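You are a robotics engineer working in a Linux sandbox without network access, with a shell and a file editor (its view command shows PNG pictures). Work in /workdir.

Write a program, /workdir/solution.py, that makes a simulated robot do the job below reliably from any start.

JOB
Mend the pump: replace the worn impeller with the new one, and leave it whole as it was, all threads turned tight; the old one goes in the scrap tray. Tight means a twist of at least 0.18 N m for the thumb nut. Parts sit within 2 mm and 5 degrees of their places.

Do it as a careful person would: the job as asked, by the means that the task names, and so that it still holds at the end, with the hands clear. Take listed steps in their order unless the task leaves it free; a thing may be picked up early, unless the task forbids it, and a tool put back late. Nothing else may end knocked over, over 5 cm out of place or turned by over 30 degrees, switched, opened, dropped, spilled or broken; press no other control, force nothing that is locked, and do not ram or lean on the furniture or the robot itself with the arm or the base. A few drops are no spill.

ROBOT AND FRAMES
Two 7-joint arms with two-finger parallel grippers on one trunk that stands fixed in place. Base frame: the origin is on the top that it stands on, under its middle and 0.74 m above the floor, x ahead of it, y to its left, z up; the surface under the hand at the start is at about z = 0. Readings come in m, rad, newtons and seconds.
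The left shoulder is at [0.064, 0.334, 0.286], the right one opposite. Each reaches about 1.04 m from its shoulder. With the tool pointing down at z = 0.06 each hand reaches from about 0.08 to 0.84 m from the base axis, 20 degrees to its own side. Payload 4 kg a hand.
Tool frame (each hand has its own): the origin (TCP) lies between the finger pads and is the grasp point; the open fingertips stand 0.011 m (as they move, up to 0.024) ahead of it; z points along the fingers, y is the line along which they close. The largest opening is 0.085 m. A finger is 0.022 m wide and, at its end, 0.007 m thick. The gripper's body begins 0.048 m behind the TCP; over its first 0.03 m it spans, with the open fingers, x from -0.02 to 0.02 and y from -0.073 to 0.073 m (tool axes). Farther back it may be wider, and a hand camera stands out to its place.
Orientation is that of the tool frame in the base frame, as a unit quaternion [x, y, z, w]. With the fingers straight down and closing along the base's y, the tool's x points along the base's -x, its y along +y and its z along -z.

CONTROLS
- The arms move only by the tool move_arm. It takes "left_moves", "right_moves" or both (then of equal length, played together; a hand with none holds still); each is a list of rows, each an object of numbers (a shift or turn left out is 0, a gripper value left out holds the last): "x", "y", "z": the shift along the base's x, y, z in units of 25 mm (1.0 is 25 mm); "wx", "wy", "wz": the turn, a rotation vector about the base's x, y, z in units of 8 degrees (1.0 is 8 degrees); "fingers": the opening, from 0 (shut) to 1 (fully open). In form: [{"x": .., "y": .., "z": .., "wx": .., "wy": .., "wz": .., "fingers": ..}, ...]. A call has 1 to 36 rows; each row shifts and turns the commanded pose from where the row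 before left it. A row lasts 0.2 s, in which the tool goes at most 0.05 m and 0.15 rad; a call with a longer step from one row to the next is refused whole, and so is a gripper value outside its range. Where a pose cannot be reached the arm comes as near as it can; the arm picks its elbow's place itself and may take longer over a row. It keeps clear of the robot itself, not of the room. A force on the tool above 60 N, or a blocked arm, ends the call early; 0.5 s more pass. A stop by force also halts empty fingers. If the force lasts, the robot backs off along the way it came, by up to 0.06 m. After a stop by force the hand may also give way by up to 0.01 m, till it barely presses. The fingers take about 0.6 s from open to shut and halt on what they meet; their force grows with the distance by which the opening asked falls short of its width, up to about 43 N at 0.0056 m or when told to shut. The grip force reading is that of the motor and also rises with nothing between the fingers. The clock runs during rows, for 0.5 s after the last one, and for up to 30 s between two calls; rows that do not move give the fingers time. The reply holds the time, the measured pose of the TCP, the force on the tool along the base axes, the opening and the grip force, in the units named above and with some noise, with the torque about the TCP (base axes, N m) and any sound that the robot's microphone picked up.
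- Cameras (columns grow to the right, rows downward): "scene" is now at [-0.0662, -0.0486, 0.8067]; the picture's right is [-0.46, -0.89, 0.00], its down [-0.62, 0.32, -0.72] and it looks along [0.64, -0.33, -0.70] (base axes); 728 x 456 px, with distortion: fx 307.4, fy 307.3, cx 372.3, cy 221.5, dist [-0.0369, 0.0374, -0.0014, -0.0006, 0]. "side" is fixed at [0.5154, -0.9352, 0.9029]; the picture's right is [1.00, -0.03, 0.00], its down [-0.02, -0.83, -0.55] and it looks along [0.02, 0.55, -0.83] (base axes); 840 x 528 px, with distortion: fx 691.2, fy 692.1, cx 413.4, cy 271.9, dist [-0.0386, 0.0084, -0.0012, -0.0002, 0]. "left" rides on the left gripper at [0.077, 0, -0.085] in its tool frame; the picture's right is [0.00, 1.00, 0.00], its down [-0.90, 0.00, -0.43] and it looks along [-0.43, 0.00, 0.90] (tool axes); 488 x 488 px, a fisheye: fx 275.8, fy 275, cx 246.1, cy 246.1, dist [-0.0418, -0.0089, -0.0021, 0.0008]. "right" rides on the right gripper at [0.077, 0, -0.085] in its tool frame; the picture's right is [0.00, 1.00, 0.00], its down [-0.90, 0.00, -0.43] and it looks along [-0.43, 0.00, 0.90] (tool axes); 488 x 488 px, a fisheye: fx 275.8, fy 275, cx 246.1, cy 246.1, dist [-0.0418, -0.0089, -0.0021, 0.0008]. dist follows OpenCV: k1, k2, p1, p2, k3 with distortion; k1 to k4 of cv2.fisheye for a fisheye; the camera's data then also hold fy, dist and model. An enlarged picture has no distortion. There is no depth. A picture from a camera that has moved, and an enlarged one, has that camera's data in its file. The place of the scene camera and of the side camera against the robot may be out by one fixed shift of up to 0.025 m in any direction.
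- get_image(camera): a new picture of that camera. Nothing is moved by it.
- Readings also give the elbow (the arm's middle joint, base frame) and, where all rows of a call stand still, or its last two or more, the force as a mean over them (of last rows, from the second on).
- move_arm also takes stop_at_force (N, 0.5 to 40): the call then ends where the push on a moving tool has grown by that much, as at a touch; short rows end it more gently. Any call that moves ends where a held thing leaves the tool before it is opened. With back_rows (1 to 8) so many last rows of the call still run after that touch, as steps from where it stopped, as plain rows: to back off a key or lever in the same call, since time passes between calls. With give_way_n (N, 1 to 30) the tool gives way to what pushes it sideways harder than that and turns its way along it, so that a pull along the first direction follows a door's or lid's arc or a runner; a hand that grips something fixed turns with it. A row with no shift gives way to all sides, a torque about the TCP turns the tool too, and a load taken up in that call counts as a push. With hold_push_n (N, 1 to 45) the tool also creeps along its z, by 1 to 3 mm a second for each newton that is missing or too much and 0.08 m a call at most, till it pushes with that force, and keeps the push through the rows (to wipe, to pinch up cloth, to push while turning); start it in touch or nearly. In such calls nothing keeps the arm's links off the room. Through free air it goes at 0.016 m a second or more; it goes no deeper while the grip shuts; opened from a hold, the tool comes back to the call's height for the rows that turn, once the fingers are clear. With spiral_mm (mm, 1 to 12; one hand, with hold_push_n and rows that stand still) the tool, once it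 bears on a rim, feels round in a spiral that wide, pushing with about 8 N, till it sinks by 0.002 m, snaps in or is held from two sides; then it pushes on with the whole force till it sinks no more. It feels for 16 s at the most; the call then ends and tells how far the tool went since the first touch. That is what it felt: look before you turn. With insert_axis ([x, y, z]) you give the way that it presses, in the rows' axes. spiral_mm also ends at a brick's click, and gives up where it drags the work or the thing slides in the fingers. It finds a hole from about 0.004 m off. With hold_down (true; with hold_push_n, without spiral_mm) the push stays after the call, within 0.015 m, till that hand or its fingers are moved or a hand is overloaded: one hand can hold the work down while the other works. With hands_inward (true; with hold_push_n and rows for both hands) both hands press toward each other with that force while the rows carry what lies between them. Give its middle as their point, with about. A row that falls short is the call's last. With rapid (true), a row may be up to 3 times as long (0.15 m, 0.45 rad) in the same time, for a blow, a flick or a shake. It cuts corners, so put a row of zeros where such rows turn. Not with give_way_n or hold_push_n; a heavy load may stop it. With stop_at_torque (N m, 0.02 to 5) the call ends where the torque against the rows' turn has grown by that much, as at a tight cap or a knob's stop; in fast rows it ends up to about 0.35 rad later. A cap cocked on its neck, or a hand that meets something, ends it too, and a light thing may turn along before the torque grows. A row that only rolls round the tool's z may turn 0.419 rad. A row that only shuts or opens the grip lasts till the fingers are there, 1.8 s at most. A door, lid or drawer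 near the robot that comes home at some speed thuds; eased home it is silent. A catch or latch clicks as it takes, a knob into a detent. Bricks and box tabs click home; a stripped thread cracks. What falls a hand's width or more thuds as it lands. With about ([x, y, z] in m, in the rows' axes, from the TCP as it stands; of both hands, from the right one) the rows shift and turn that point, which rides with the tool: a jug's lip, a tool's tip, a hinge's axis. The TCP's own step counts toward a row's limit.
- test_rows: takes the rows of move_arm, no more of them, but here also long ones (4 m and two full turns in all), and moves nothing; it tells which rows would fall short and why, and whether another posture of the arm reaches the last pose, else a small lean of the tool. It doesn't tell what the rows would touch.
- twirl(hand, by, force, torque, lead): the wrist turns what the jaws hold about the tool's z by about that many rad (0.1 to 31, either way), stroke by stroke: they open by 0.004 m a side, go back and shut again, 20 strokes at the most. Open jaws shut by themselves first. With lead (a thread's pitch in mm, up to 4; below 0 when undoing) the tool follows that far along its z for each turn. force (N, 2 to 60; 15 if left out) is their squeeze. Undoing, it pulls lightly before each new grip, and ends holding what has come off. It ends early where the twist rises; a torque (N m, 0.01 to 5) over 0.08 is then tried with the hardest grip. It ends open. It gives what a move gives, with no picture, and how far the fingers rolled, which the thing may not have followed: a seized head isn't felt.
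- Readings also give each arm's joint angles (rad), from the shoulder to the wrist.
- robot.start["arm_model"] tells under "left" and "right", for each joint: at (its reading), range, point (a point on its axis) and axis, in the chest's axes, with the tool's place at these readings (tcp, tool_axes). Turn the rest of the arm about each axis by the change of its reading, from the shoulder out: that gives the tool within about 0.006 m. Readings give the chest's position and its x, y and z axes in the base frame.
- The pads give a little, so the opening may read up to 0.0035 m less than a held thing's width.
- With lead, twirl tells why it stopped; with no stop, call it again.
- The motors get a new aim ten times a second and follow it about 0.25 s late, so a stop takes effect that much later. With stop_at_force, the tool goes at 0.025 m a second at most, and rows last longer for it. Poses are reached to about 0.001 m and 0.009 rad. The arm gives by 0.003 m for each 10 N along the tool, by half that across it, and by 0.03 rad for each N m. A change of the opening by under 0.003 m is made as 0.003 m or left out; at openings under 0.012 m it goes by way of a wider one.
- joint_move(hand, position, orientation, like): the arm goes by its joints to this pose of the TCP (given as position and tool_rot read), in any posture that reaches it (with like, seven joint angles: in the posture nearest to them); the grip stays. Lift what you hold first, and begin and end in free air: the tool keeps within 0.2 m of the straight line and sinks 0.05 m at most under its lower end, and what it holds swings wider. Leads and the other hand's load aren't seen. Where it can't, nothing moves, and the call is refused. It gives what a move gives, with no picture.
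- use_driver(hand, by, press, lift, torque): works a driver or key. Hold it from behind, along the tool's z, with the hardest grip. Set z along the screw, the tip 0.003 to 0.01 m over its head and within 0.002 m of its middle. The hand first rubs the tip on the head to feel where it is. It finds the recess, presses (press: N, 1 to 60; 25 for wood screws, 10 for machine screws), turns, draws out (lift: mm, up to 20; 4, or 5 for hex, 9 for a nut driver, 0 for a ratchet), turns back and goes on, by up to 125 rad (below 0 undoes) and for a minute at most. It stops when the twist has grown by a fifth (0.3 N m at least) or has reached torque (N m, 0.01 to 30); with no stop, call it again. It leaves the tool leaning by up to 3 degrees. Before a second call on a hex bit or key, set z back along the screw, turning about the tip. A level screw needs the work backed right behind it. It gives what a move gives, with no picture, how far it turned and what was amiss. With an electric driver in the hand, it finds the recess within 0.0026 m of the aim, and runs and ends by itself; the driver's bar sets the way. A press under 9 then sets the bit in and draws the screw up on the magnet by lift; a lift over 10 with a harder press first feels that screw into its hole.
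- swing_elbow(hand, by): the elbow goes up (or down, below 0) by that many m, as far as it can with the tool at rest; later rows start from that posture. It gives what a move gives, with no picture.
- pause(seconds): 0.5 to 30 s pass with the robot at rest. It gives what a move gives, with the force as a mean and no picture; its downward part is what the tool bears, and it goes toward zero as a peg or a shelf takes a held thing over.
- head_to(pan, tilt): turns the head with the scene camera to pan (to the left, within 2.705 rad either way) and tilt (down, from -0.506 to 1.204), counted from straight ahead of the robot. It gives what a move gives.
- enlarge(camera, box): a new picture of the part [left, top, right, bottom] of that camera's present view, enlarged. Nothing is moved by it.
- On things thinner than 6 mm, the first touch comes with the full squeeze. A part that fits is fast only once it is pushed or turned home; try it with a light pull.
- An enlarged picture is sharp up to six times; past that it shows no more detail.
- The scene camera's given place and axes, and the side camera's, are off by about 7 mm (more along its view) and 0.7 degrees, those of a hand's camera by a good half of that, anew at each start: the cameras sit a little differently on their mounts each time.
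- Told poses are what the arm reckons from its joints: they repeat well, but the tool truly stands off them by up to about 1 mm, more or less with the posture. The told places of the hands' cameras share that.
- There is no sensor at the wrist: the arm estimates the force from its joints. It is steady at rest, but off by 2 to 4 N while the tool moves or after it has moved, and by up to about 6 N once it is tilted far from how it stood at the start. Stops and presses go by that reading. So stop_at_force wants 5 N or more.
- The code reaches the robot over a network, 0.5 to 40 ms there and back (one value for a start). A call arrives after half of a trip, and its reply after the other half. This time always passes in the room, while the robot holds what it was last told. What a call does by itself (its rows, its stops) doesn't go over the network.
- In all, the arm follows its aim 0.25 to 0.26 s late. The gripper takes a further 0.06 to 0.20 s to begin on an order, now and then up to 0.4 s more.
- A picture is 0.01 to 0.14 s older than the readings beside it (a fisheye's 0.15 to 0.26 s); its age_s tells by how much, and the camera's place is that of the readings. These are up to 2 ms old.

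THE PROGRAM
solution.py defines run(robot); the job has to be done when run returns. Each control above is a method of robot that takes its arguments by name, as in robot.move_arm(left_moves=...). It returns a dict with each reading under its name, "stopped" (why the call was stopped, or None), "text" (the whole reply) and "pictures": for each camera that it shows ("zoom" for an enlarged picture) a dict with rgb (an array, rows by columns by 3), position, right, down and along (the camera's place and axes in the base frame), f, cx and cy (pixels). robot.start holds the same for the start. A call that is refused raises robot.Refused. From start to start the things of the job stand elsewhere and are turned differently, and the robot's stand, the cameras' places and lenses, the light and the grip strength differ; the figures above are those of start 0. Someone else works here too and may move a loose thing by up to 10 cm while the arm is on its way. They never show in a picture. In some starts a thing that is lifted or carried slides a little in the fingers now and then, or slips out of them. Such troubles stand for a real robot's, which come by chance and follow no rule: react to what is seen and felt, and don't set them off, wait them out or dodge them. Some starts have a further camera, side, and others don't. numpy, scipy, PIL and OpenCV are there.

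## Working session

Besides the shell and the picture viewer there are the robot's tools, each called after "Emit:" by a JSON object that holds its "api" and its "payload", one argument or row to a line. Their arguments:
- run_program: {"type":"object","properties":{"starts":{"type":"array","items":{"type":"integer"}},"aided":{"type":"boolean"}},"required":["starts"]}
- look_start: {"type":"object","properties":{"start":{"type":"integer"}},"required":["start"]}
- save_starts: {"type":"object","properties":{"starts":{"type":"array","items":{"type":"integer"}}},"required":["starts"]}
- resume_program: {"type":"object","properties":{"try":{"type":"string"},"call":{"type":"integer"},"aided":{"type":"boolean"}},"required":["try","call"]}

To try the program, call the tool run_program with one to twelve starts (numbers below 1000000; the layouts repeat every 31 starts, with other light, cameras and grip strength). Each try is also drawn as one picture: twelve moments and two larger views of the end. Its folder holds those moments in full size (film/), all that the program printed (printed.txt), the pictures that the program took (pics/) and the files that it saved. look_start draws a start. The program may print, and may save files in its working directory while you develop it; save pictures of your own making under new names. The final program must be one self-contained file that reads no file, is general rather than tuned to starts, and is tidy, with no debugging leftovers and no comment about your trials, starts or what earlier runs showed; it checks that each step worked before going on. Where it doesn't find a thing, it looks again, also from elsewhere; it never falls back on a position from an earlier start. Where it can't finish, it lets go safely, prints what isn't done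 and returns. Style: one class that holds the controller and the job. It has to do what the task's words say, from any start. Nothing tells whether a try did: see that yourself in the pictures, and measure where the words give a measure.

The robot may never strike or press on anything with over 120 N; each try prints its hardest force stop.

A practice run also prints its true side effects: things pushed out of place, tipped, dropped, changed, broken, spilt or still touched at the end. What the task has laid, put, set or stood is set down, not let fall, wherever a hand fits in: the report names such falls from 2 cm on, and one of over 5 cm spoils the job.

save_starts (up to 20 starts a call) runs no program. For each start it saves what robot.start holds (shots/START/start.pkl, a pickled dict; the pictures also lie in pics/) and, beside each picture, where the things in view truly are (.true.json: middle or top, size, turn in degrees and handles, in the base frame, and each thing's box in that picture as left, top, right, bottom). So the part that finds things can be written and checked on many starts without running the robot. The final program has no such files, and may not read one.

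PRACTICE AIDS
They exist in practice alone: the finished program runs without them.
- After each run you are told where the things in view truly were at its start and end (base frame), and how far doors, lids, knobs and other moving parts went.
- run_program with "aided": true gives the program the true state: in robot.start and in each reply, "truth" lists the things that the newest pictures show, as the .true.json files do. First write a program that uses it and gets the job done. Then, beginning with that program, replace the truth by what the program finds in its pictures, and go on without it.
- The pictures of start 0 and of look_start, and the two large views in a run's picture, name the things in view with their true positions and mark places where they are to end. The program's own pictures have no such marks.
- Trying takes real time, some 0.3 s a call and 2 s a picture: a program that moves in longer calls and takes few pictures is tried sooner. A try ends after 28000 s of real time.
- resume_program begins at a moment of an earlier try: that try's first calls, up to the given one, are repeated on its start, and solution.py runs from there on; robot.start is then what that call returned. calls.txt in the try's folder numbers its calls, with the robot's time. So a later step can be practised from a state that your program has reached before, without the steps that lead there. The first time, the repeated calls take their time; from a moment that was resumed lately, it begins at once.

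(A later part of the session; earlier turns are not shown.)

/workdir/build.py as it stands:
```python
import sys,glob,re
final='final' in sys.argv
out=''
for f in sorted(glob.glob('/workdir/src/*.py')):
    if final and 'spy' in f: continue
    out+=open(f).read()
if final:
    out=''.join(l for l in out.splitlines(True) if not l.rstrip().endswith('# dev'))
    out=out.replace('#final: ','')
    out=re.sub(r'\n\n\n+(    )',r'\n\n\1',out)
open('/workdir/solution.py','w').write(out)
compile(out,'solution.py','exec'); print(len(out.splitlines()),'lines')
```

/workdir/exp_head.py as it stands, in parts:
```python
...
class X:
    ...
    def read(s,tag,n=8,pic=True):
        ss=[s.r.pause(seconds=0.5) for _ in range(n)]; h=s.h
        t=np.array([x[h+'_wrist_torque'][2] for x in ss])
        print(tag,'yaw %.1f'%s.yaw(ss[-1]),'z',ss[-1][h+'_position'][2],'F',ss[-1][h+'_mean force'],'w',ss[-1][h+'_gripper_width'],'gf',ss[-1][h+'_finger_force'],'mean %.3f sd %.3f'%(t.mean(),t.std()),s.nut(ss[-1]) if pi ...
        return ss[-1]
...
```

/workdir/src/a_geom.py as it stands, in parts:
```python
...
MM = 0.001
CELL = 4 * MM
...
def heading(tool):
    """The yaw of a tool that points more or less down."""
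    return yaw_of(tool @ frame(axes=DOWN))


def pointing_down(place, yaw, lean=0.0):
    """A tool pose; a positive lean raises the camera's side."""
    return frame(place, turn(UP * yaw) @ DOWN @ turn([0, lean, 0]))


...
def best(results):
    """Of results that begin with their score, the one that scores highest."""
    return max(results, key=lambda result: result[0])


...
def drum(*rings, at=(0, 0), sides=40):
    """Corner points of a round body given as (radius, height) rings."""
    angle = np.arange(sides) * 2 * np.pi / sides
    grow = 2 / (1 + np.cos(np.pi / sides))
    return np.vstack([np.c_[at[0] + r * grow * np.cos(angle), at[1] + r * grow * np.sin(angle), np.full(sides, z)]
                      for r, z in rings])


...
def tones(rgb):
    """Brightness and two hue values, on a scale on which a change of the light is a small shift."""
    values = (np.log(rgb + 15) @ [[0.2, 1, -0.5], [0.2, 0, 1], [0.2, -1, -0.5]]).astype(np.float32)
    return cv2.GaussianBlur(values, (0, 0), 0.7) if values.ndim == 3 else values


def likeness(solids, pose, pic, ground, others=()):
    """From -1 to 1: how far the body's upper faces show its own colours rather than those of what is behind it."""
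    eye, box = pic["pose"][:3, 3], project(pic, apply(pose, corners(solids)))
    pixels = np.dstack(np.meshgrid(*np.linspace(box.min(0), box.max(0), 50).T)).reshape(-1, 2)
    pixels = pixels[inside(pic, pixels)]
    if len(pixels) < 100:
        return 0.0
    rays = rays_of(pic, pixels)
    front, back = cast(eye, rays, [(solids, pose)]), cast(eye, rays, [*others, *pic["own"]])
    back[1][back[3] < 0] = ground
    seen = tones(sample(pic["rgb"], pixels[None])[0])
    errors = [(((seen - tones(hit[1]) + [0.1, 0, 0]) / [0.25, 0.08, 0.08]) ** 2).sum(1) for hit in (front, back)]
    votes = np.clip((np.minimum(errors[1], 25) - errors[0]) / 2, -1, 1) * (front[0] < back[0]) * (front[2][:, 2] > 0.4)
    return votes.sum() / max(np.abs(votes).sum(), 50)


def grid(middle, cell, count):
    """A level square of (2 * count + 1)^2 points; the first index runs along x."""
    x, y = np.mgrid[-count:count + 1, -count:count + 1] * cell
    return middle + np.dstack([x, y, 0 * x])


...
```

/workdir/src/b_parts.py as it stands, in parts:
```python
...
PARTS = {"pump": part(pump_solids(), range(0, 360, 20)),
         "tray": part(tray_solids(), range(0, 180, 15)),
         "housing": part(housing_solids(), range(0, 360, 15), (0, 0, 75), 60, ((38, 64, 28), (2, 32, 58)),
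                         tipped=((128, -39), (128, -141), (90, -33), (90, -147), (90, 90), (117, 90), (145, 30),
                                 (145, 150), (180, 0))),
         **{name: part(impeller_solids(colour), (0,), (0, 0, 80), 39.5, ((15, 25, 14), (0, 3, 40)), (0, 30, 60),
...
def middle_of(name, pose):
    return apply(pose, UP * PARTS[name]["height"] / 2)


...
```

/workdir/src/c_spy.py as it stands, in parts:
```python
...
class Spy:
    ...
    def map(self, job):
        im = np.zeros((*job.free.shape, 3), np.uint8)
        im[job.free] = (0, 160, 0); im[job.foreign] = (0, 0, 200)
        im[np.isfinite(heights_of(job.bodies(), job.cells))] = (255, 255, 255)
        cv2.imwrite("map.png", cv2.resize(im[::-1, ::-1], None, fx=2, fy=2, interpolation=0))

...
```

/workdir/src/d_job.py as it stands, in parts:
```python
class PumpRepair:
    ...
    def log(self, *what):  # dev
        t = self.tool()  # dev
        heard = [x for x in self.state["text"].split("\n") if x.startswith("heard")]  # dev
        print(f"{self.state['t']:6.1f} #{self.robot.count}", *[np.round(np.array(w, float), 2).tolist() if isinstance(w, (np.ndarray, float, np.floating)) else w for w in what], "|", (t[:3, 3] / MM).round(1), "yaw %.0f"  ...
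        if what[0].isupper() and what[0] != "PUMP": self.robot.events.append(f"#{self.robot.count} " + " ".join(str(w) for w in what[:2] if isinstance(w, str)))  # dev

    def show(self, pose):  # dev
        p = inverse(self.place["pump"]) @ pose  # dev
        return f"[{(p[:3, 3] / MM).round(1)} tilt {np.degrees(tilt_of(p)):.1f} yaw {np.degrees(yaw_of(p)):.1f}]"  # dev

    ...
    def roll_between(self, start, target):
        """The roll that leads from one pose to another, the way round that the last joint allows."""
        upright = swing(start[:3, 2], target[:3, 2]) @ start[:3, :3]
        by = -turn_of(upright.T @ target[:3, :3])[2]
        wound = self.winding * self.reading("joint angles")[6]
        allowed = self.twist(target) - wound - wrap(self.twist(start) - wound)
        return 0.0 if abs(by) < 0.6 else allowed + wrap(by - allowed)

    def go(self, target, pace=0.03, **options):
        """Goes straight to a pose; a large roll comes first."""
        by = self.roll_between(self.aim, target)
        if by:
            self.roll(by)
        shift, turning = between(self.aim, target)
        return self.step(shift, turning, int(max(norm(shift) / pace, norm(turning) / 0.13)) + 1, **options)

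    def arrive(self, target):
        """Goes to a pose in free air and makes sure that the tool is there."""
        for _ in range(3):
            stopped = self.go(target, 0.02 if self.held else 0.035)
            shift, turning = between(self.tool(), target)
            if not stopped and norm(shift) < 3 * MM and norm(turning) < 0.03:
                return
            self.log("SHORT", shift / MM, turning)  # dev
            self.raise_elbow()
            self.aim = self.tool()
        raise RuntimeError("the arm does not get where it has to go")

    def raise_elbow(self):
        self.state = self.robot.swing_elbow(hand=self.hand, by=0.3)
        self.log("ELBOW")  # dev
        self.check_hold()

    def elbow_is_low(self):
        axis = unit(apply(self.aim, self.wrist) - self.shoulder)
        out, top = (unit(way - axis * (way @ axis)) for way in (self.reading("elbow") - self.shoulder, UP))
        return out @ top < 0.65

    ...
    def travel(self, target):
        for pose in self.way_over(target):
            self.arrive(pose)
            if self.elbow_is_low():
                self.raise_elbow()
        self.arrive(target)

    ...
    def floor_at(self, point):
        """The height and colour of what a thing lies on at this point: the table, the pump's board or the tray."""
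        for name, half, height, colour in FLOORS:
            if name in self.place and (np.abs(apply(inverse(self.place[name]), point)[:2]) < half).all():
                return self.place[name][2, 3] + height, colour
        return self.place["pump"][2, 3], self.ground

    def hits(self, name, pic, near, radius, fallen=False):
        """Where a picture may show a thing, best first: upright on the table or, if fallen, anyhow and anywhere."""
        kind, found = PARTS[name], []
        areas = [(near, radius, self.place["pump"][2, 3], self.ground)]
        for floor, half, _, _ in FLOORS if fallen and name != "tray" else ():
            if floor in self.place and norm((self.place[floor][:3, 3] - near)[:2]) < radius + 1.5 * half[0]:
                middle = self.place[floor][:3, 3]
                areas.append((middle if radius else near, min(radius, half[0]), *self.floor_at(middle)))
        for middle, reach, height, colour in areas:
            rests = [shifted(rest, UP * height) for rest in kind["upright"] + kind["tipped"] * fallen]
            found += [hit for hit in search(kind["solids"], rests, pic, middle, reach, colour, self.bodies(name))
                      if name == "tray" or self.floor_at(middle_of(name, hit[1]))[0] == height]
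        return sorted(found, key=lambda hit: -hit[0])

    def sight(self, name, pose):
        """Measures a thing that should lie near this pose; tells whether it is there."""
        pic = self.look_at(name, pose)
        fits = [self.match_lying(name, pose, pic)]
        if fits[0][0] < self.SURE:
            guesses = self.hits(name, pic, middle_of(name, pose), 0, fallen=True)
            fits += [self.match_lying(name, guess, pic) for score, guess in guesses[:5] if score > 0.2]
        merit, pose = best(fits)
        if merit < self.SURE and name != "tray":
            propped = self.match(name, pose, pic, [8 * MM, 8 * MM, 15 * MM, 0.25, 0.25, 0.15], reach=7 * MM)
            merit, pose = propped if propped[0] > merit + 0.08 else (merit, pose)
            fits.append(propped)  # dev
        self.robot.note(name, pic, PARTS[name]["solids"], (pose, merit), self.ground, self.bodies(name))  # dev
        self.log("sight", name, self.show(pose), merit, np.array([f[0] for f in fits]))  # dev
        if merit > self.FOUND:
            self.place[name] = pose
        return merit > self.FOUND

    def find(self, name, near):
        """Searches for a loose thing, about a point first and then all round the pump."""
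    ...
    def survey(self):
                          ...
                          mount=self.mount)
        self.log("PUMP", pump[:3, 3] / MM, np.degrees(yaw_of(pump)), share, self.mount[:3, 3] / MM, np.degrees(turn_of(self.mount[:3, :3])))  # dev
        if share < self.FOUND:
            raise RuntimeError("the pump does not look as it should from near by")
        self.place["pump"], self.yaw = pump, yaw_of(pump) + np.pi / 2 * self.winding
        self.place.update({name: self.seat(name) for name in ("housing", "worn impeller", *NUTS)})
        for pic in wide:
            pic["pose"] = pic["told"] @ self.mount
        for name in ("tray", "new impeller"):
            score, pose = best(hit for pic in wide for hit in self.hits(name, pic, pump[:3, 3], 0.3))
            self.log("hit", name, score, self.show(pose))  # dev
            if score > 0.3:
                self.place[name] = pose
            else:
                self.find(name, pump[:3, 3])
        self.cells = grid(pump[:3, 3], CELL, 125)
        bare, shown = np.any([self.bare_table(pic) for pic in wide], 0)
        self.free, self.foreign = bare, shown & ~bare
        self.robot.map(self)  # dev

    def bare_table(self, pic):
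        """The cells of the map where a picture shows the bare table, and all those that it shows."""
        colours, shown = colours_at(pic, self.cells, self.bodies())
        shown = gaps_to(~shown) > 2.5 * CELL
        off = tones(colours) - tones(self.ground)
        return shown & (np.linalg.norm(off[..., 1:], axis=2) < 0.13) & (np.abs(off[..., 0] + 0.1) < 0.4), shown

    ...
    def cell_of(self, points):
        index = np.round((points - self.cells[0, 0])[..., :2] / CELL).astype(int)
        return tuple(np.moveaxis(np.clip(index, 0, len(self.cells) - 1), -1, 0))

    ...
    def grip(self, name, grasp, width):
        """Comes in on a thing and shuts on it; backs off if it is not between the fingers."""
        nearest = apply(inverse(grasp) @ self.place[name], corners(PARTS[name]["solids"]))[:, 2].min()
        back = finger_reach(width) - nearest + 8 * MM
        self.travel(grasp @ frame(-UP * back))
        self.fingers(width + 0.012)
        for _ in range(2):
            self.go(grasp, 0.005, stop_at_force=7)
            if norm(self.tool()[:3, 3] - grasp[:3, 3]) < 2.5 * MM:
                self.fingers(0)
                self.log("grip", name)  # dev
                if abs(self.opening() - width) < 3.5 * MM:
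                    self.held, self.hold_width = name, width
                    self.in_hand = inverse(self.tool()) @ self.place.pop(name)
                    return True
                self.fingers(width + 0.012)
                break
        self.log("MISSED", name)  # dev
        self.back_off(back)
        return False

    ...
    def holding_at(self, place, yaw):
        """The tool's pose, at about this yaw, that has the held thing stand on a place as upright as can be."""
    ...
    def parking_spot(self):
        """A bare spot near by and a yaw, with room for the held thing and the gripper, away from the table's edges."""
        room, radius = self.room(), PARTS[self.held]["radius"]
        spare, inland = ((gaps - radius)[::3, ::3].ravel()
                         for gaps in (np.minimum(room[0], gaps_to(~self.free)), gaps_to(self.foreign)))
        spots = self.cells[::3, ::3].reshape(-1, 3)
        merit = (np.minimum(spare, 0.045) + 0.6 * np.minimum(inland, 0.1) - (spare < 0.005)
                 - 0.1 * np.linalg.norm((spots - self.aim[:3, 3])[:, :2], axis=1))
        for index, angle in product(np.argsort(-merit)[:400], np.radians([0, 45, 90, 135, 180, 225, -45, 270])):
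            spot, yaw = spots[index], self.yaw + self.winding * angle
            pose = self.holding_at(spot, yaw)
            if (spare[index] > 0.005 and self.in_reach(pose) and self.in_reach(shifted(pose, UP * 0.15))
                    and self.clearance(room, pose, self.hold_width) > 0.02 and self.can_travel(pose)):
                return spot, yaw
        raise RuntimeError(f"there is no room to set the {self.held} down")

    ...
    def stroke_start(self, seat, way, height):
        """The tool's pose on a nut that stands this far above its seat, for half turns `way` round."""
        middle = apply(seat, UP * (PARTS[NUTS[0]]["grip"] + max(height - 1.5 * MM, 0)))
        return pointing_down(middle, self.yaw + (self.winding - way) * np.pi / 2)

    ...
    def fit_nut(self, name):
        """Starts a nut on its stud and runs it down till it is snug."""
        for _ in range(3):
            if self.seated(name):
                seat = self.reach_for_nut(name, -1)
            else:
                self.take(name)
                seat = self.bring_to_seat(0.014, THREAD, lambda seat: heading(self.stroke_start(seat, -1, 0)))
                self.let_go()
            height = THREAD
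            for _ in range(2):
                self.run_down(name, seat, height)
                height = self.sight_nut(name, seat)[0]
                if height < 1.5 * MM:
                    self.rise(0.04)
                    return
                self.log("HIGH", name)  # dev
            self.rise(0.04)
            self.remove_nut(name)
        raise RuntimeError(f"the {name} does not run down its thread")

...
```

View /workdir/v/m.png

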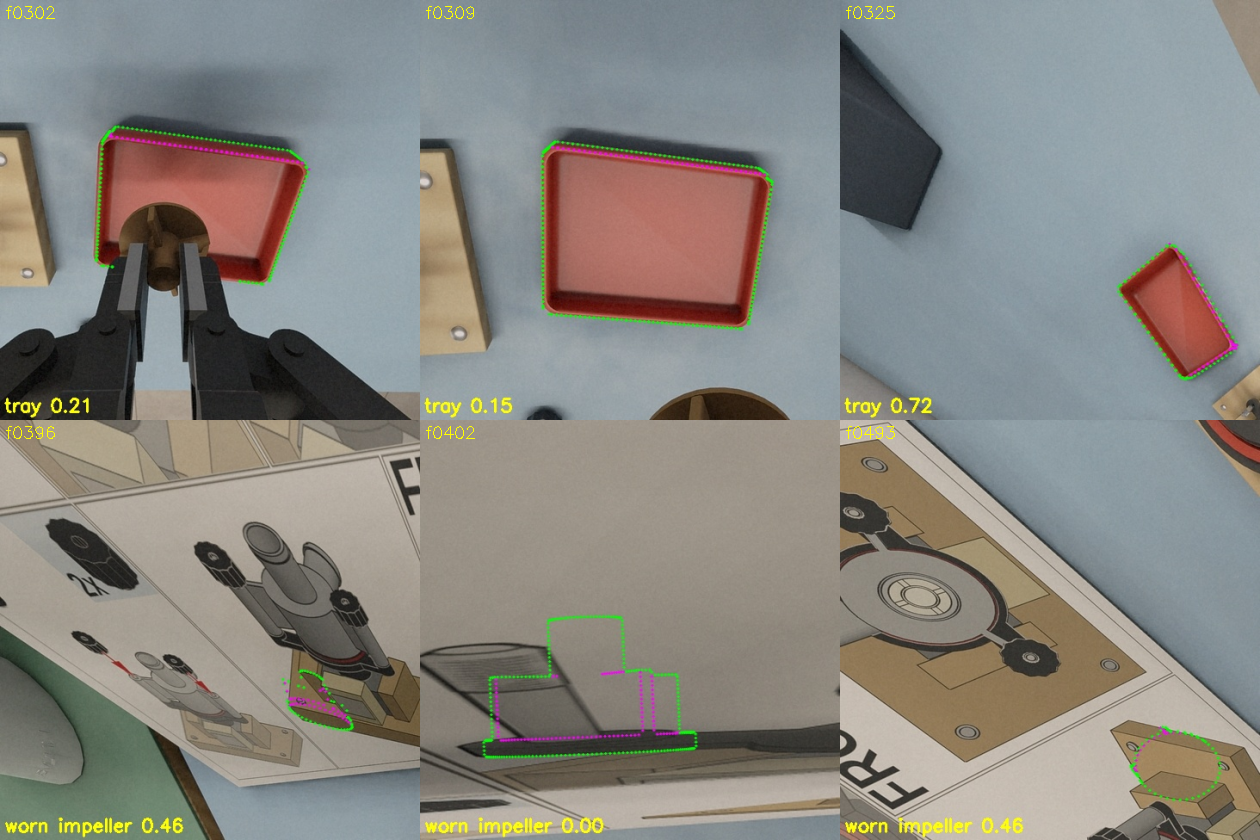

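```bash
cd /workdir; grep -v "light\|pull\|press\|view\|   \. \| test " runs/026_start10/log.txt | cut -c1-200
```

```text
   5.4 #4 spot [1.13, 0.15, -0.24, -0.67] | [ 378.4 -570.3  347.9] yaw 0 F [0.3 0.3 0. ] w 85.1 j7 -2.409 el [ 0.14 -0.37  0.7 ] 
  31.6 #29 PUMP [558.76, -487.86, -0.0] -44.82 0.68 [-2.2, -1.75, -5.17] [0.18, -0.24, -0.02] | [ 510.1 -474.1  231.1] yaw -120 F [ 2.6 -2.6  0.4] w 85.1 j7 0.562 el [ 0.23 -0.62  0.53] 
  31.6 #29 hit tray 0.86 [[184.5 -51.6  -0. ] tilt 0.0 yaw 149.8] | [ 510.1 -474.1  231.1] yaw -120 F [ 2.6 -2.6  0.4] w 85.1 j7 0.562 el [ 0.23 -0.62  0.53] 
  31.6 #29 hit new impeller 0.74 [[-216.9 -124.5   -0. ] tilt 0.0 yaw 44.8] | [ 510.1 -474.1  231.1] yaw -120 F [ 2.6 -2.6  0.4] w 85.1 j7 0.562 el [ 0.23 -0.62  0.53] 
=== STEP 0 call 30
  49.8 #32 ELBOW | [ 510.2 -474.   230.4] yaw -120 F [ 2.4 -0.5 -0.2] w 85.1 j7 1.148 el [ 0.22 -0.45  0.66] 
  57.0 #35 ELBOW | [ 513.7 -462.5  182.5] yaw 45 F [2.8 0.  0.3] w 85.1 j7 -1.848 el [ 0.27 -0.34  0.65] 
  60.0 #39 seat [[-49.9 -13.8 109. ] tilt 0.0 yaw -0.0] 0.77 | [ 514.2 -462.6  174.6] yaw 45 F [ 1.4 -1.5  2.6] w 36.5 j7 -1.841 el [ 0.28 -0.34  0.65] 
  64.1 #43 grip first nut | [ 513.4 -462.2  134.8] yaw 45 F [ 1.5 -0.9  2.5] w 25.9 j7 -1.815 el [ 0.29 -0.34  0.64] 
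 187.8 #121 ELBOW | [ 514.2 -462.5  182. ] yaw -135 F [ 1.5 -0.1  0.5] w 25.6 j7 1.023 el [ 0.25 -0.41  0.65] 
 196.3 #124 ELBOW | [ 443.4 -388.   182.1] yaw 45 F [ 1.3 -0.9  0.5] w 25.6 j7 -2.173 el [ 0.2  -0.35  0.68] 
 198.6 #127 held first nut [-0.0, 0.0, 23.3] -> [-0.6, 0.07, 23.82] [-0.14, 0.11] 0.85 | [ 442.9 -387.9  113.9] yaw 45 F [ 2.2 -1.8  1.1] w 25.6 j7 -2.155 el [ 0.24 -0.35  0.66] 
 200.1 #129 under 101 0 | [ 442.9 -387.9  113.9] yaw 45 F [ 2.3 -1.7  1.1] w 25.6 j7 -2.155 el [ 0.24 -0.35  0.66] 
 204.7 #131 touch [0.33, 0.01, 0.14] | [ 442.7 -388.4   24. ] yaw 45 F [ 1.9 -0.8  3.6] w 25.6 j7 -2.154 el [ 0.31 -0.37  0.62] stopped in row 13 (right hand): the force on the tool changed by as much
 207.9 #135 sight first nut [[-153.2  -11.5    0. ] tilt 0.0 yaw 173.8] 0.92 [0.92] | [ 443.1 -388.5   68.7] yaw 45 F [ 1.3 -1.4  0.5] w 35.8 j7 -2.152 el [ 0.28 -0.36  0.64] 
=== STEP 1 call 136
 215.0 #142 seat [[ 49.9 -14.1 109. ] tilt 0.0 yaw -0.0] 0.75 | [ 584.3 -533.8  174.1] yaw 45 F [ 3.3 -0.7  1.6] w 35.8 j7 -1.932 el [ 0.32 -0.42  0.61] 
 219.3 #146 grip second nut | [ 584.3 -533.   134.3] yaw 45 F [ 2.6 -1.2  2.9] w 25.9 j7 -1.925 el [ 0.33 -0.43  0.6 ] 
 341.4 #224 ELBOW | [ 583.8 -532.5  181.2] yaw -135 F [ 3.  -1.9  1.6] w 25.3 j7 1.035 el [ 0.3  -0.46  0.6 ] 
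 350.9 #229 held second nut [-0.0, -0.0, 23.3] -> [-0.81, 0.48, 23.97] [-0.4, 0.05] 0.87 | [ 490.5 -328.5  113.8] yaw 45 F [ 3.2 -1.   1.5] w 25.3 j7 -1.517 el [ 0.3  -0.13  0.57] 
 352.4 #231 under 101 0 | [ 490.5 -328.5  113.8] yaw 45 F [ 3.3 -1.   1.5] w 25.3 j7 -1.517 el [ 0.3  -0.13  0.57] 
 357.3 #233 touch [-0.22, -0.49, -0.01] | [ 490.2 -329.4   24. ] yaw 45 F [ 3.  -0.7  3.5] w 25.3 j7 -1.375 el [ 0.34 -0.12  0.52] stopped in row 14 (right hand): the force on the tool changed by as m
 360.4 #237 sight second nut [[-160.2   64.6   -0. ] tilt 0.0 yaw 175.8] 0.95 [0.95] | [ 489.6 -329.5   68.9] yaw 45 F [ 2.4 -0.9 -0.8] w 37.1 j7 -1.449 el [ 0.32 -0.13  0.55] 
=== STEP 2 call 238
 361.9 #238 grasp housing 0 16.79 | [ 489.6 -329.5   68.9] yaw 45 F [ 2.3 -0.8 -0.8] w 37.1 j7 -1.449 el [ 0.32 -0.13  0.55] 
 367.6 #244 sight housing [[-0.3  0.6 74.1] tilt 0.0 yaw 0.1] 0.84 [0.84] | [ 558.4 -487.5  179.9] yaw 45 F [ 3.  -2.3  1.6] w 41.9 j7 -1.435 el [ 0.37 -0.25  0.56] 
 372.8 #248 grip housing | [ 558.7 -487.   134.2] yaw 45 F [ 1.8 -2.1  3. ] w 28.2 j7 -1.393 el [ 0.39 -0.24  0.54] 
 384.5 #260 held housing [-0.16, -0.51, 60.14] -> [0.52, -0.25, 60.0] [-0.29, 0.22] 0.76 | [ 395.  -303.6  149.5] yaw 45 F [ 1.6 -3.   0.5] w 28.2 j7 -1.566 el [ 0.2  -0.11  0.62] 
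 385.7 #262 under 562 0 | [ 395.1 -303.6  149.6] yaw 45 F [ 1.6 -3.   0.5] w 28.2 j7 -1.566 el [ 0.2  -0.11  0.62] 
 390.5 #264 touch [0.91, 0.19, -0.95] | [ 395.8 -303.5   59.1] yaw 45 F [ 1.  -1.   0.7] w 28.2 j7 -1.346 el [ 0.27 -0.11  0.58] stopped in row 13 (right hand): the force on the tool changed by as muc
 393.5 #268 sight housing [[-245.7   15.6   -0.3] tilt 0.0 yaw -0.0] 0.81 [0.81] | [ 394.8 -304.2  104.2] yaw 45 F [ 0.8 -0.8  0.5] w 38.7 j7 -1.464 el [ 0.23 -0.11  0.6 ] 
=== STEP 3 call 269
 394.7 #269 grasp worn impeller 0 11.2 | [ 394.8 -304.2  104.3] yaw 45 F [ 0.9 -0.8  0.5] w 38.7 j7 -1.464 el [ 0.23 -0.11  0.6 ] 
 400.9 #275 sight worn impeller [[-0.2  0.  79.4] tilt 0.3 yaw -0.3] 0.88 [0.88] | [ 558.9 -488.   164.5] yaw 45 F [ 1.1 -1.6  1.6] w 27.5 j7 -1.417 el [ 0.37 -0.25  0.55] 
 405.2 #279 grip worn impeller | [ 558.3 -487.9  118.6] yaw 45 F [ 1.2 -1.7  2.6] w 14.1 j7 -1.379 el [ 0.39 -0.25  0.54] 
 417.2 #288 ELBOW | [ 640.3 -635.4  180.5] yaw 45 F [ 2.6 -1.1  1.5] w 14.1 j7 -1.761 el [ 0.38 -0.47  0.53] 
 419.6 #291 sight tray [[182.2 -49.8  -0.2] tilt 0.1 yaw 154.7] 0.75 [0.75] | [ 640.  -635.3  113.3] yaw 45 F [ 2.4 -2.9  3.9] w 14.1 j7 -1.74 el [ 0.39 -0.47  0.51] 
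 420.7 #293 held worn impeller [-0.21, -0.15, 39.24] -> [-0.27, 0.11, 40.25] [-0.69, -0.04] 0.7 | [ 640.  -635.2  113.1] yaw 45 F [ 2.4 -2.9  3.9] w 14.1 j7 -1.74 el [ 0.39 -0.47  0.51] 
 426.5 #295 touch [0.95, -0.21, -0.34] | [ 640.5 -635.6   42.9] yaw 45 F [ 1.8 -0.1  1.9] w 14.1 j7 -1.724 el [ 0.4  -0.47  0.48] stopped in row 19 (right hand): the force on the tool changed by as mu
 430.0 #299 sight worn impeller [[162.2 -47.4   3.5] tilt 0.3 yaw -0.7] 0.89 [0.89] | [ 640.1 -635.5  102.9] yaw 45 F [ 1.9 -1.7  0.5] w 25.3 j7 -1.735 el [ 0.39 -0.47  0.51] 
=== STEP 4 call 300
 431.4 #300 grasp new impeller 0 25.59 | [ 640.1 -635.5  102.9] yaw 45 F [ 1.9 -1.7  0.6] w 25.3 j7 -1.735 el [ 0.39 -0.47  0.51] 
 438.9 #306 sight new impeller [[-217.5 -123.9   -0.5] tilt 0.3 yaw 91.7] 0.97 [0.97] | [ 317.2 -423.3   84.1] yaw 45 F [ 2.7 -2.7  1.7] w 28.5 j7 -1.77 el [ 0.21 -0.35  0.68] 
 443.4 #310 grip new impeller | [ 317.2 -422.7   38.9] yaw 45 F [ 0.8 -2.6  3. ] w 14.1 j7 -1.674 el [ 0.26 -0.38  0.65] 
 451.4 #316 seat [[-0.2 -0.  80. ] tilt 0.0 yaw -0.0] 0.75 | [ 558.8 -487.7  145.5] yaw 45 F [ 2.6 -2.8  0.8] w 14.1 j7 -1.874 el [ 0.32 -0.36  0.62] 
 452.6 #318 held new impeller [-0.25, 0.2, 39.38] -> [-0.29, 0.23, 39.33] [1.06, 0.42] 0.86 | [ 558.8 -487.7  145.4] yaw 45 F [ 2.7 -2.8  0.7] w 14.1 j7 -1.874 el [ 0.32 -0.36  0.62] 
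 453.7 #319 before [0.41, 0.18, 16.78] | [ 559.7 -487.6  137.1] yaw 45 F [ 0.6 -0.4  1.8] w 14.1 j7 -1.88 el [ 0.33 -0.36  0.61] 
 456.6 #320 touch [0.21, 0.38, 0.18] | [ 559.5 -487.4  120.5] yaw 45 F [ 1.  -1.6  2. ] w 14.1 j7 -1.873 el [ 0.33 -0.36  0.6 ] stopped in row 11 (right hand): the force on the tool changed by as much
 465.0 #331 seated new impeller [[-0.2  0.4 79.2] tilt 0.6 yaw 91.8] 0.99 | [ 559.7 -486.9  161.7] yaw 45 F [ 1.1 -2.5  0.5] w 25.3 j7 -1.885 el [ 0.32 -0.36  0.62] 
=== STEP 5 call 332
 466.5 #332 grasp housing 0 70.39 | [ 559.7 -486.9  161.8] yaw 45 F [ 1.  -2.5  0.5] w 25.3 j7 -1.885 el [ 0.32 -0.36  0.62] 
 472.6 #338 sight housing [[-245.5   16.    -0.4] tilt 0.0 yaw -0.1] 0.8 [0.8] | [ 395.4 -303.4  104.2] yaw 45 F [ 1.8 -1.1  1.3] w 42.2 j7 -2.211 el [ 0.22 -0.29  0.67] 
 477.9 #342 grip housing | [ 396.1 -302.6   59.5] yaw 45 F [ 1.7 -0.4  1.8] w 28.2 j7 -2.15 el [ 0.26 -0.28  0.65] 
 485.7 #348 seat [[-0.2  0.1 75. ] tilt 0.0 yaw -0.1] 0.72 | [ 558.4 -486.   194.8] yaw 45 F [3.  0.6 1.9] w 28.2 j7 -1.854 el [ 0.3  -0.35  0.63] 
 487.0 #350 held housing [0.59, -0.8, 59.94] -> [0.84, 0.13, 60.11] [-0.34, 0.38] 0.72 | [ 558.4 -486.   194.7] yaw 45 F [3.  0.7 2. ] w 28.2 j7 -1.854 el [ 0.3  -0.35  0.63] 
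 487.9 #351 before [0.16, 0.77, 51.44] | [ 559.6 -486.9  186.6] yaw 46 F [ 2.8 -0.3  2.8] w 28.2 j7 -1.841 el [ 0.31 -0.36  0.63] 
 494.2 #352 touch [-0.54, 0.77, -0.26] | [ 558.9 -486.9  134.9] yaw 45 F [ 2.6 -1.7  1.8] w 28.2 j7 -1.817 el [ 0.32 -0.36  0.61] stopped in row 29 (right hand): the force on the tool changed by as mu
 498.9 #358 sight housing [[-0.2  0.5 74. ] tilt 0.0 yaw 0.4] 0.85 [0.85] | [ 558.5 -486.5  178.3] yaw 46 F [ 1.5 -1.1 -0.2] w 38.7 j7 -1.834 el [ 0.31 -0.36  0.62] 
=== STEP 6 call 359
 500.1 #359 grasp first nut 0 31.19 | [ 558.5 -486.5  178.4] yaw 46 F [ 1.5 -1.2 -0.3] w 38.7 j7 -1.834 el [ 0.31 -0.36  0.62] 
 505.4 #365 sight first nut [[-153.1  -11.5    0.4] tilt 0.0 yaw -156.3] 0.94 [0.94] | [ 442.1 -388.2   69.8] yaw 46 F [ 1.1 -1.   2.1] w 38.7 j7 -1.89 el [ 0.28 -0.32  0.64] 
 509.9 #369 grip first nut | [ 442.1 -388.1   25.1] yaw 46 F [ 0.5 -2.7  2.8] w 25.6 j7 -1.836 el [ 0.32 -0.33  0.62] 
 515.7 #372 SLIP first nut [[-153.4  -11.9  156.5] tilt 0.4 yaw 10.8] | [ 441.6 -387.9  181.2] yaw -147 F [ 2.3 -1.8  2.1] w 0.0 j7 -0.175 el [ 0.22 -0.59  0.57] heard: thud stopped in row 8 (right ha
 518.7 #376 sight first nut [[-153.4  -11.8   -0. ] tilt 0.0 yaw 10.8] 0.0 [0.0, 0.0] | [ 441.6 -388.1  211.1] yaw -147 F [ 2.1 -2.  -0.3] w 36.8 j7 -0.129 el [ 0.21 -0.59  0.59] 
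 518.7 #376 FIND first nut | [ 441.6 -388.1  211.1] yaw -147 F [ 2.1 -2.  -0.3] w 36.8 j7 -0.129 el [ 0.21 -0.59  0.59] 
 523.7 #378 ELBOW | [ 441.6 -387.9  211.2] yaw -147 F [ 0.7 -1.3  0.6] w 36.8 j7 0.623 el [ 0.17 -0.38  0.69] 
 529.9 #381 ELBOW | [ 442.1 -388.7  270.3] yaw 45 F [ 1.3 -1.2  1.9] w 36.8 j7 -1.96 el [ 0.17 -0.28  0.69] 
 532.7 #385 find first nut 0.7 [[-81.7  91.8   0.1] tilt 0.0 yaw 44.8] | [ 442.  -388.6  269.9] yaw 45 F [ 1.3 -1.3  1.8] w 85.1 j7 -1.958 el [ 0.17 -0.28  0.69] 
 534.6 #387 sight first nut [[-81.9  92.8  -0.1] tilt 0.0 yaw 43.7] 0.83 [0.83] | [ 441.9 -388.6  269.9] yaw 45 F [ 1.3 -1.2  1.8] w 85.1 j7 -1.958 el [ 0.17 -0.28  0.69] 
 534.6 #387 grasp first nut 1 19.99 | [ 441.9 -388.6  269.9] yaw 45 F [ 1.3 -1.2  1.8] w 85.1 j7 -1.958 el [ 0.17 -0.28  0.69] 
 540.8 #393 sight first nut [[-81.8  93.3   0.1] tilt 0.0 yaw 43.3] 0.98 [0.98] | [ 566.1 -364.4   69.9] yaw 30 F [ 3.9 -2.4  1.8] w 39.0 j7 -2.051 el [ 0.35 -0.24  0.57] 
 545.1 #397 grip first nut | [ 566.7 -364.4   25.3] yaw 30 F [ 3. -2.  3.] w 25.3 j7 -2.011 el [ 0.37 -0.24  0.55] 
 555.9 #402 ELBOW | [ 513.6 -462.1  182.6] yaw -135 F [ 1.5 -1.9  0.1] w 25.3 j7 0.991 el [ 0.25 -0.42  0.65] 
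 557.8 #405 seat [[-50.  -14.2 109. ] tilt 0.0 yaw -0.1] 0.7 | [ 513.4 -462.3  160.3] yaw -135 F [ 2.2 -2.2  1.3] w 25.3 j7 0.986 el [ 0.26 -0.42  0.65] 
 559.1 #407 held first nut [-0.01, 0.55, 25.24] -> [0.55, 0.15, 25.49] [0.05, 0.05] 0.9 | [ 513.4 -462.3  160.2] yaw -135 F [ 2.2 -2.3  1.4] w 25.3 j7 0.986 el [ 0.26 -0.42  0.65] 
 560.2 #408 before [0.33, -0.66, 11.97] | [ 513.1 -463.6  152.5] yaw -135 F [ 2.3 -2.3  0.8] w 25.3 j7 0.984 el [ 0.26 -0.42  0.64] 
 562.4 #409 touch [0.43, 0.04, -0.13] | [ 513.2 -462.9  140.4] yaw -135 F [ 0.4 -1.6  3.9] w 25.3 j7 0.981 el [ 0.27 -0.42  0.64] stopped in row 8 (right hand): the force on the tool changed by as muc
 682.0 #489 seated first nut [[-50.2 -12.8 108.8] tilt 0.1 yaw 9.8] 0.91 | [ 512.9 -463.1  132.7] yaw 45 F [ 2.5 -2.7  1.6] w 35.5 j7 -1.276 el [ 0.37 -0.2   0.55] 
=== STEP 7 call 491
 684.6 #491 grasp second nut 0 45.58 | [ 512.3 -463.   172.2] yaw 45 F [ 1.2 -1.   0.9] w 35.5 j7 -1.323 el [ 0.35 -0.2   0.56] 
 687.9 #493 ELBOW | [ 512.8 -462.9  181.2] yaw 45 F [ 1.1 -2.2 -0.1] w 35.5 j7 -1.866 el [ 0.27 -0.34  0.65] 
 692.9 #498 sight second nut [[-162.5   67.1    0. ] tilt 0.1 yaw -154.2] 0.91 [0.91] | [ 489.4 -329.3   69.1] yaw 45 F [ 0.8 -2.7  1.8] w 39.7 j7 -2.091 el [ 0.3  -0.29  0.63] 
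 697.9 #502 grip second nut | [ 489.8 -325.5   24.2] yaw 45 F [2.  0.3 2.3] w 25.6 j7 -2.059 el [ 0.33 -0.28  0.6 ] 
 709.8 #507 ELBOW | [ 584.7 -533.3  181. ] yaw -135 F [ 0.4 -1.9  2.1] w 25.3 j7 1.084 el [ 0.3  -0.45  0.6 ] 
 711.7 #510 seat [[ 49.8 -14.4 109. ] tilt 0.0 yaw -0.2] 0.7 | [ 584.6 -533.2  159.1] yaw -135 F [ 2.7 -2.4  2.2] w 25.3 j7 1.079 el [ 0.31 -0.46  0.6 ] 
 713.0 #512 held second nut [-0.47, -0.87, 24.17] -> [0.23, 0.17, 22.67] [-0.05, 0.04] 0.82 | [ 584.6 -533.2  159. ] yaw -135 F [ 2.7 -2.4  2.2] w 25.3 j7 1.079 el [ 0.31 -0.46  0.6 ] 
 714.2 #513 before [-0.64, -0.25, 11.39] | [ 583.  -533.5  149.1] yaw -135 F [ 0.9 -2.5  1.1] w 25.3 j7 1.079 el [ 0.31 -0.46  0.6 ] 
 716.2 #514 touch [0.46, 0.35, -0.21] | [ 584.1 -532.9  137.5] yaw -134 F [ 6.2 -2.6  2.6] w 25.3 j7 1.079 el [ 0.32 -0.46  0.59] stopped in row 8 (right hand): the force on the tool changed by as muc
 837.5 #594 seated second nut [[ 49.7 -13.1 108.9] tilt 0.1 yaw 9.5] 0.93 | [ 581.5 -535.8  132.7] yaw 45 F [ 1.9 -0.5  0.3] w 35.5 j7 -1.403 el [ 0.4  -0.29  0.52] 
=== STEP 8 call 596
 847.4 #600 ELBOW | [ 512.2 -462.4  181.7] yaw -135 F [ 3.4 -2.   0.8] w 35.5 j7 0.873 el [ 0.24 -0.44  0.65] 
 849.9 #604 seat [[-49.9 -13.7 109. ] tilt 0.0 yaw -0.2] 0.69 | [ 512.5 -462.5  174.6] yaw -135 F [ 4.5 -1.8  2.5] w 35.5 j7 0.867 el [ 0.24 -0.45  0.65] 
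 853.4 #607 seated first nut [[-49.8 -13.5 108.8] tilt 0.1 yaw 9.8] 0.94 | [ 512.3 -462.7  134.8] yaw -135 F [ 1.8 -2.6  2.3] w 35.5 j7 0.846 el [ 0.26 -0.45  0.63] 
 859.8 #613 seated first nut [[-50.3 -13.6 108.6] tilt 0.1 yaw -3.1] 0.93 | [ 512.5 -463.   135.1] yaw -178 F [ 2.5 -0.8  1.9] w 36.5 j7 0.353 el [ 0.28 -0.4   0.64] 
 859.8 #613 followed 12.88 | [ 512.5 -463.   135.1] yaw -178 F [ 2.5 -0.8  1.9] w 36.5 j7 0.353 el [ 0.28 -0.4   0.64] 
=== STEP 9 call 615
 867.8 #622 seat [[ 49.9 -14.5 109. ] tilt 0.0 yaw -0.1] 0.71 | [ 583.1 -533.4  174.5] yaw -135 F [ 0.9 -0.8  2.1] w 36.5 j7 0.895 el [ 0.29 -0.51  0.59] 
 871.3 #625 seated second nut [[ 50.1 -13.8 108.7] tilt 0.1 yaw 9.4] 0.94 | [ 583.4 -533.4  135. ] yaw -135 F [ 1.1 -1.6  3.3] w 36.5 j7 0.878 el [ 0.3  -0.51  0.58] 
 877.7 #631 seated second nut [[ 49.7 -13.7 108.9] tilt 0.1 yaw -3.3] 0.91 | [ 583.  -533.4  134.8] yaw -178 F [ 2.8 -1.7  0.8] w 36.5 j7 0.337 el [ 0.32 -0.46  0.59] 
 877.7 #631 followed 12.74 | [ 583.  -533.4  134.8] yaw -178 F [ 2.8 -1.7  0.8] w 36.5 j7 0.337 el [ 0.32 -0.46  0.59] 
```

```bash
cd /workdir; du -sh runs; df -h . | tail -1; python3 - <<'E'
import cv2,glob,numpy as np
ims=[]
for s in range(31):
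    f=glob.glob(f'shots/{s}/pics/*_{"left" if s==2 else "right"}.png')[0]
    im=cv2.resize(cv2.imread(f),(200,200)); cv2.putText(im,str(s),(3,20),0,.7,(0,255,255),2); ims.append(im)
ims.append(ims[0]*0)
cv2.imwrite('v/m.png',np.vstack([np.hstack(ims[i:i+8]) for i in range(0,32,8)]))
E
```

```text
2.4G	runs
/dev/vda        252G  4.1G   78G   5% /
```

View /workdir/v/m.png

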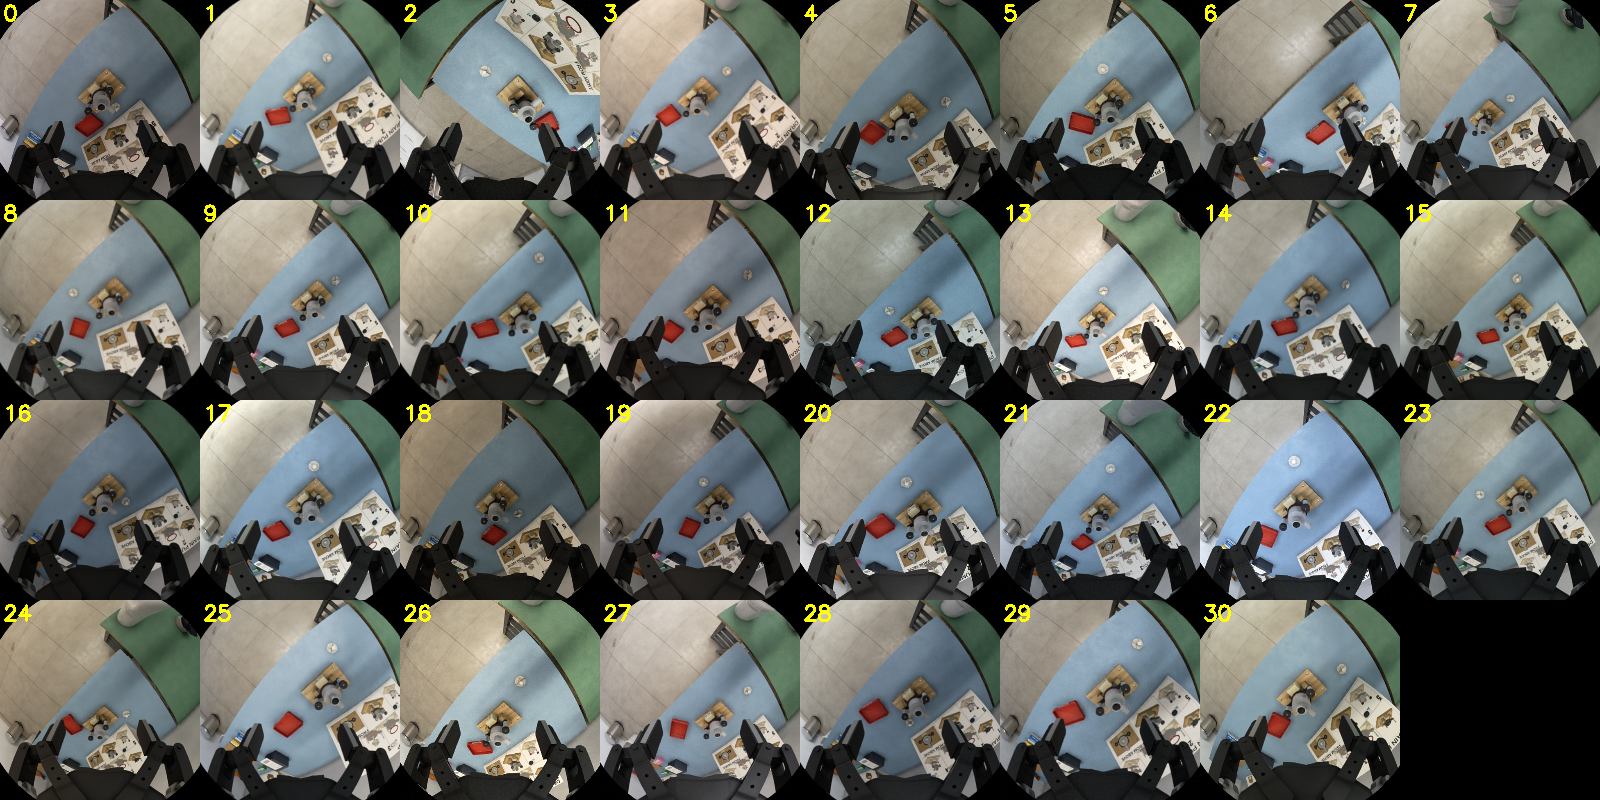

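```bash
cd /workdir; python3 - <<'E'
p='src/a_geom.py'; s=open(p).read()
old="""    errors = [(((seen - tones(hit[1]) + [0.1, 0, 0]) / [0.25, 0.08, 0.08]) ** 2).sum(1) for hit in (front, back)]
"""
new="""    errors = [np.min([(((seen - tones(np.hypot(hit[1], glare)) + [0.1, 0, 0]) / [0.25, 0.08, 0.08]) ** 2).sum(1)
                      + glare / 30 for glare in (0, 40, 70, 100, 130)], 0) for hit in (front, back)]
"""
assert old in s; s=s.replace(old,new); open(p,'w').write(s)

p='src/d_job.py'; s=open(p).read()
def rep(old,new):
    global s
    assert s.count(old)==1,(s.count(old),old); s=s.replace(old,new)
rep("""                      if name == "tray" or self.floor_at(middle_of(name, hit[1]))[0] == height]
        return sorted(found, key=lambda hit: -hit[0])
""","""                      if name == "tray" or self.floor_at(middle_of(name, hit[1]))[0] == height]
        return sorted((hit for hit in found if self.on_table(name, hit[1])), key=lambda hit: -hit[0])

    def on_table(self, name, pose):
        \"\"\"Whether a pose lies on the open table rather than on the leaflet, the wall or the floor.\"\"\"
        ring = middle_of(name, pose) + MM * drum((PARTS[name]["radius"] / MM + 20, 0))
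        return self.foreign[self.cell_of(ring)].mean() < 0.5
""")
rep("""        merit, pose = best(fits)
        if merit < self.SURE and name != "tray":""","""        merit, pose = best(fits)
        if merit < self.SURE and name != "tray":""")
rep("""        for name in ("tray", "new impeller"):
            score, pose = best(hit for pic in wide for hit in self.hits(name, pic, pump[:3, 3], 0.3))
            self.log("hit", name, score, self.show(pose))  # dev
            if score > 0.3:
                self.place[name] = pose
            else:
                self.find(name, pump[:3, 3])
        self.cells = grid(pump[:3, 3], CELL, 125)
        bare, shown = np.any([self.bare_table(pic) for pic in wide], 0)
        self.free, self.foreign = bare, shown & ~bare
        self.robot.map(self)  # dev
""","""        self.map_table(wide)
        for name in ("tray", "new impeller"):
            hits = [hit for pic in wide for hit in self.hits(name, pic, pump[:3, 3], 0.3) if hit[0] > 0.3]
            if hits:
                self.place[name] = best(hits)[1]
                self.log("hit", name, best(hits)[0], self.show(self.place[name]))  # dev
            else:
                self.find(name, pump[:3, 3])
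        self.map_table(wide)
        self.robot.map(self)  # dev

    def map_table(self, pics):
        self.cells = grid(self.place["pump"][:3, 3], CELL, 125)
        bare, shown = np.any([self.bare_table(pic) for pic in pics], 0)
        self.free, self.foreign = bare, shown & ~bare
""")
rep("""        for _ in range(3):
            stopped = self.go(target, 0.02 if self.held else 0.035)""","""        for _ in range(2):
            stopped = self.go(target, 0.02 if self.held else 0.035)""")
rep("""            if self.elbow_is_low():
                self.raise_elbow()""","""            if not self.held and self.elbow_is_low():
                self.raise_elbow()""")
rep("""        for index, angle in product(np.argsort(-merit)[:400], np.radians([0, 45, 90, 135, 180, 225, -45, 270])):
            spot, yaw = spots[index], self.yaw + self.winding * angle
            pose = self.holding_at(spot, yaw)""","""        yaws = sorted(self.yaw + self.winding * np.radians(range(-45, 315, 45)),
                      key=lambda yaw: abs(self.roll_between(self.aim, pointing_down(self.aim[:3, 3], yaw))))
        for index, yaw in product(np.argsort(-merit)[:400], yaws):
            spot = spots[index]
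            pose = self.holding_at(spot, yaw)""")
rep("""THREAD, lambda seat: heading(self.stroke_start(seat, -1, 0)))""","""THREAD, lambda seat: self.yaw)""")
open(p,'w').write(s)
E
python3 build.py; cat t7.py | head -40
```

```text
1554 lines
from dev import *
def show(n,solids=None,refit=False):
    pic=dict(n['pic'],rgb=n['pic']['rgb'].astype(np.float32)); S=solids or n['solids']; pose=n['best'][0]
    if refit: pose,s=fit(S,pose,[pic],[8*MM,8*MM,MM/2,.004,.004,.15],n['ground'],n['others']); print(s,likeness(S,pose,pic,n['ground'],n['others']))
    points,pixels,across,step=outline(pic,S,pose,n['others'],n['ground'])
    size=pixel_size(pic,points.mean(0)); off,w=edge_offsets(pic,pixels,across,step,3.0)
    ok=(np.abs(off)<max(1.2,.45*MM/size))&(w>.04)
    im=cv2.resize((255*np.clip(pic['rgb'][:,:,::-1]/255,0,1)**.7).astype(np.uint8),None,fx=1.5,fy=1.5,interpolation=cv2.INTER_CUBIC)
    for q,o in zip(pixels,ok): cv2.circle(im,tuple(np.round(((q+.5)*1.5-.5)*8).astype(int).tolist()),10,(0,255,0) if o else (255,0,255),-1,cv2.LINE_AA,3)
    return im
def notes(run): return pickle.load(open(f'runs/{run}/notes.pkl','rb'))
if __name__=='__main__':
    ims=[show(n) for r in (13,5) for n in notes(f'023_start{r}') if n['name']=='tray'][:2]
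    ims+=[show(n) for n in notes('023_start10') if n['n'] in (322,246)]
    mont(ims,2,'v/m.png')
```

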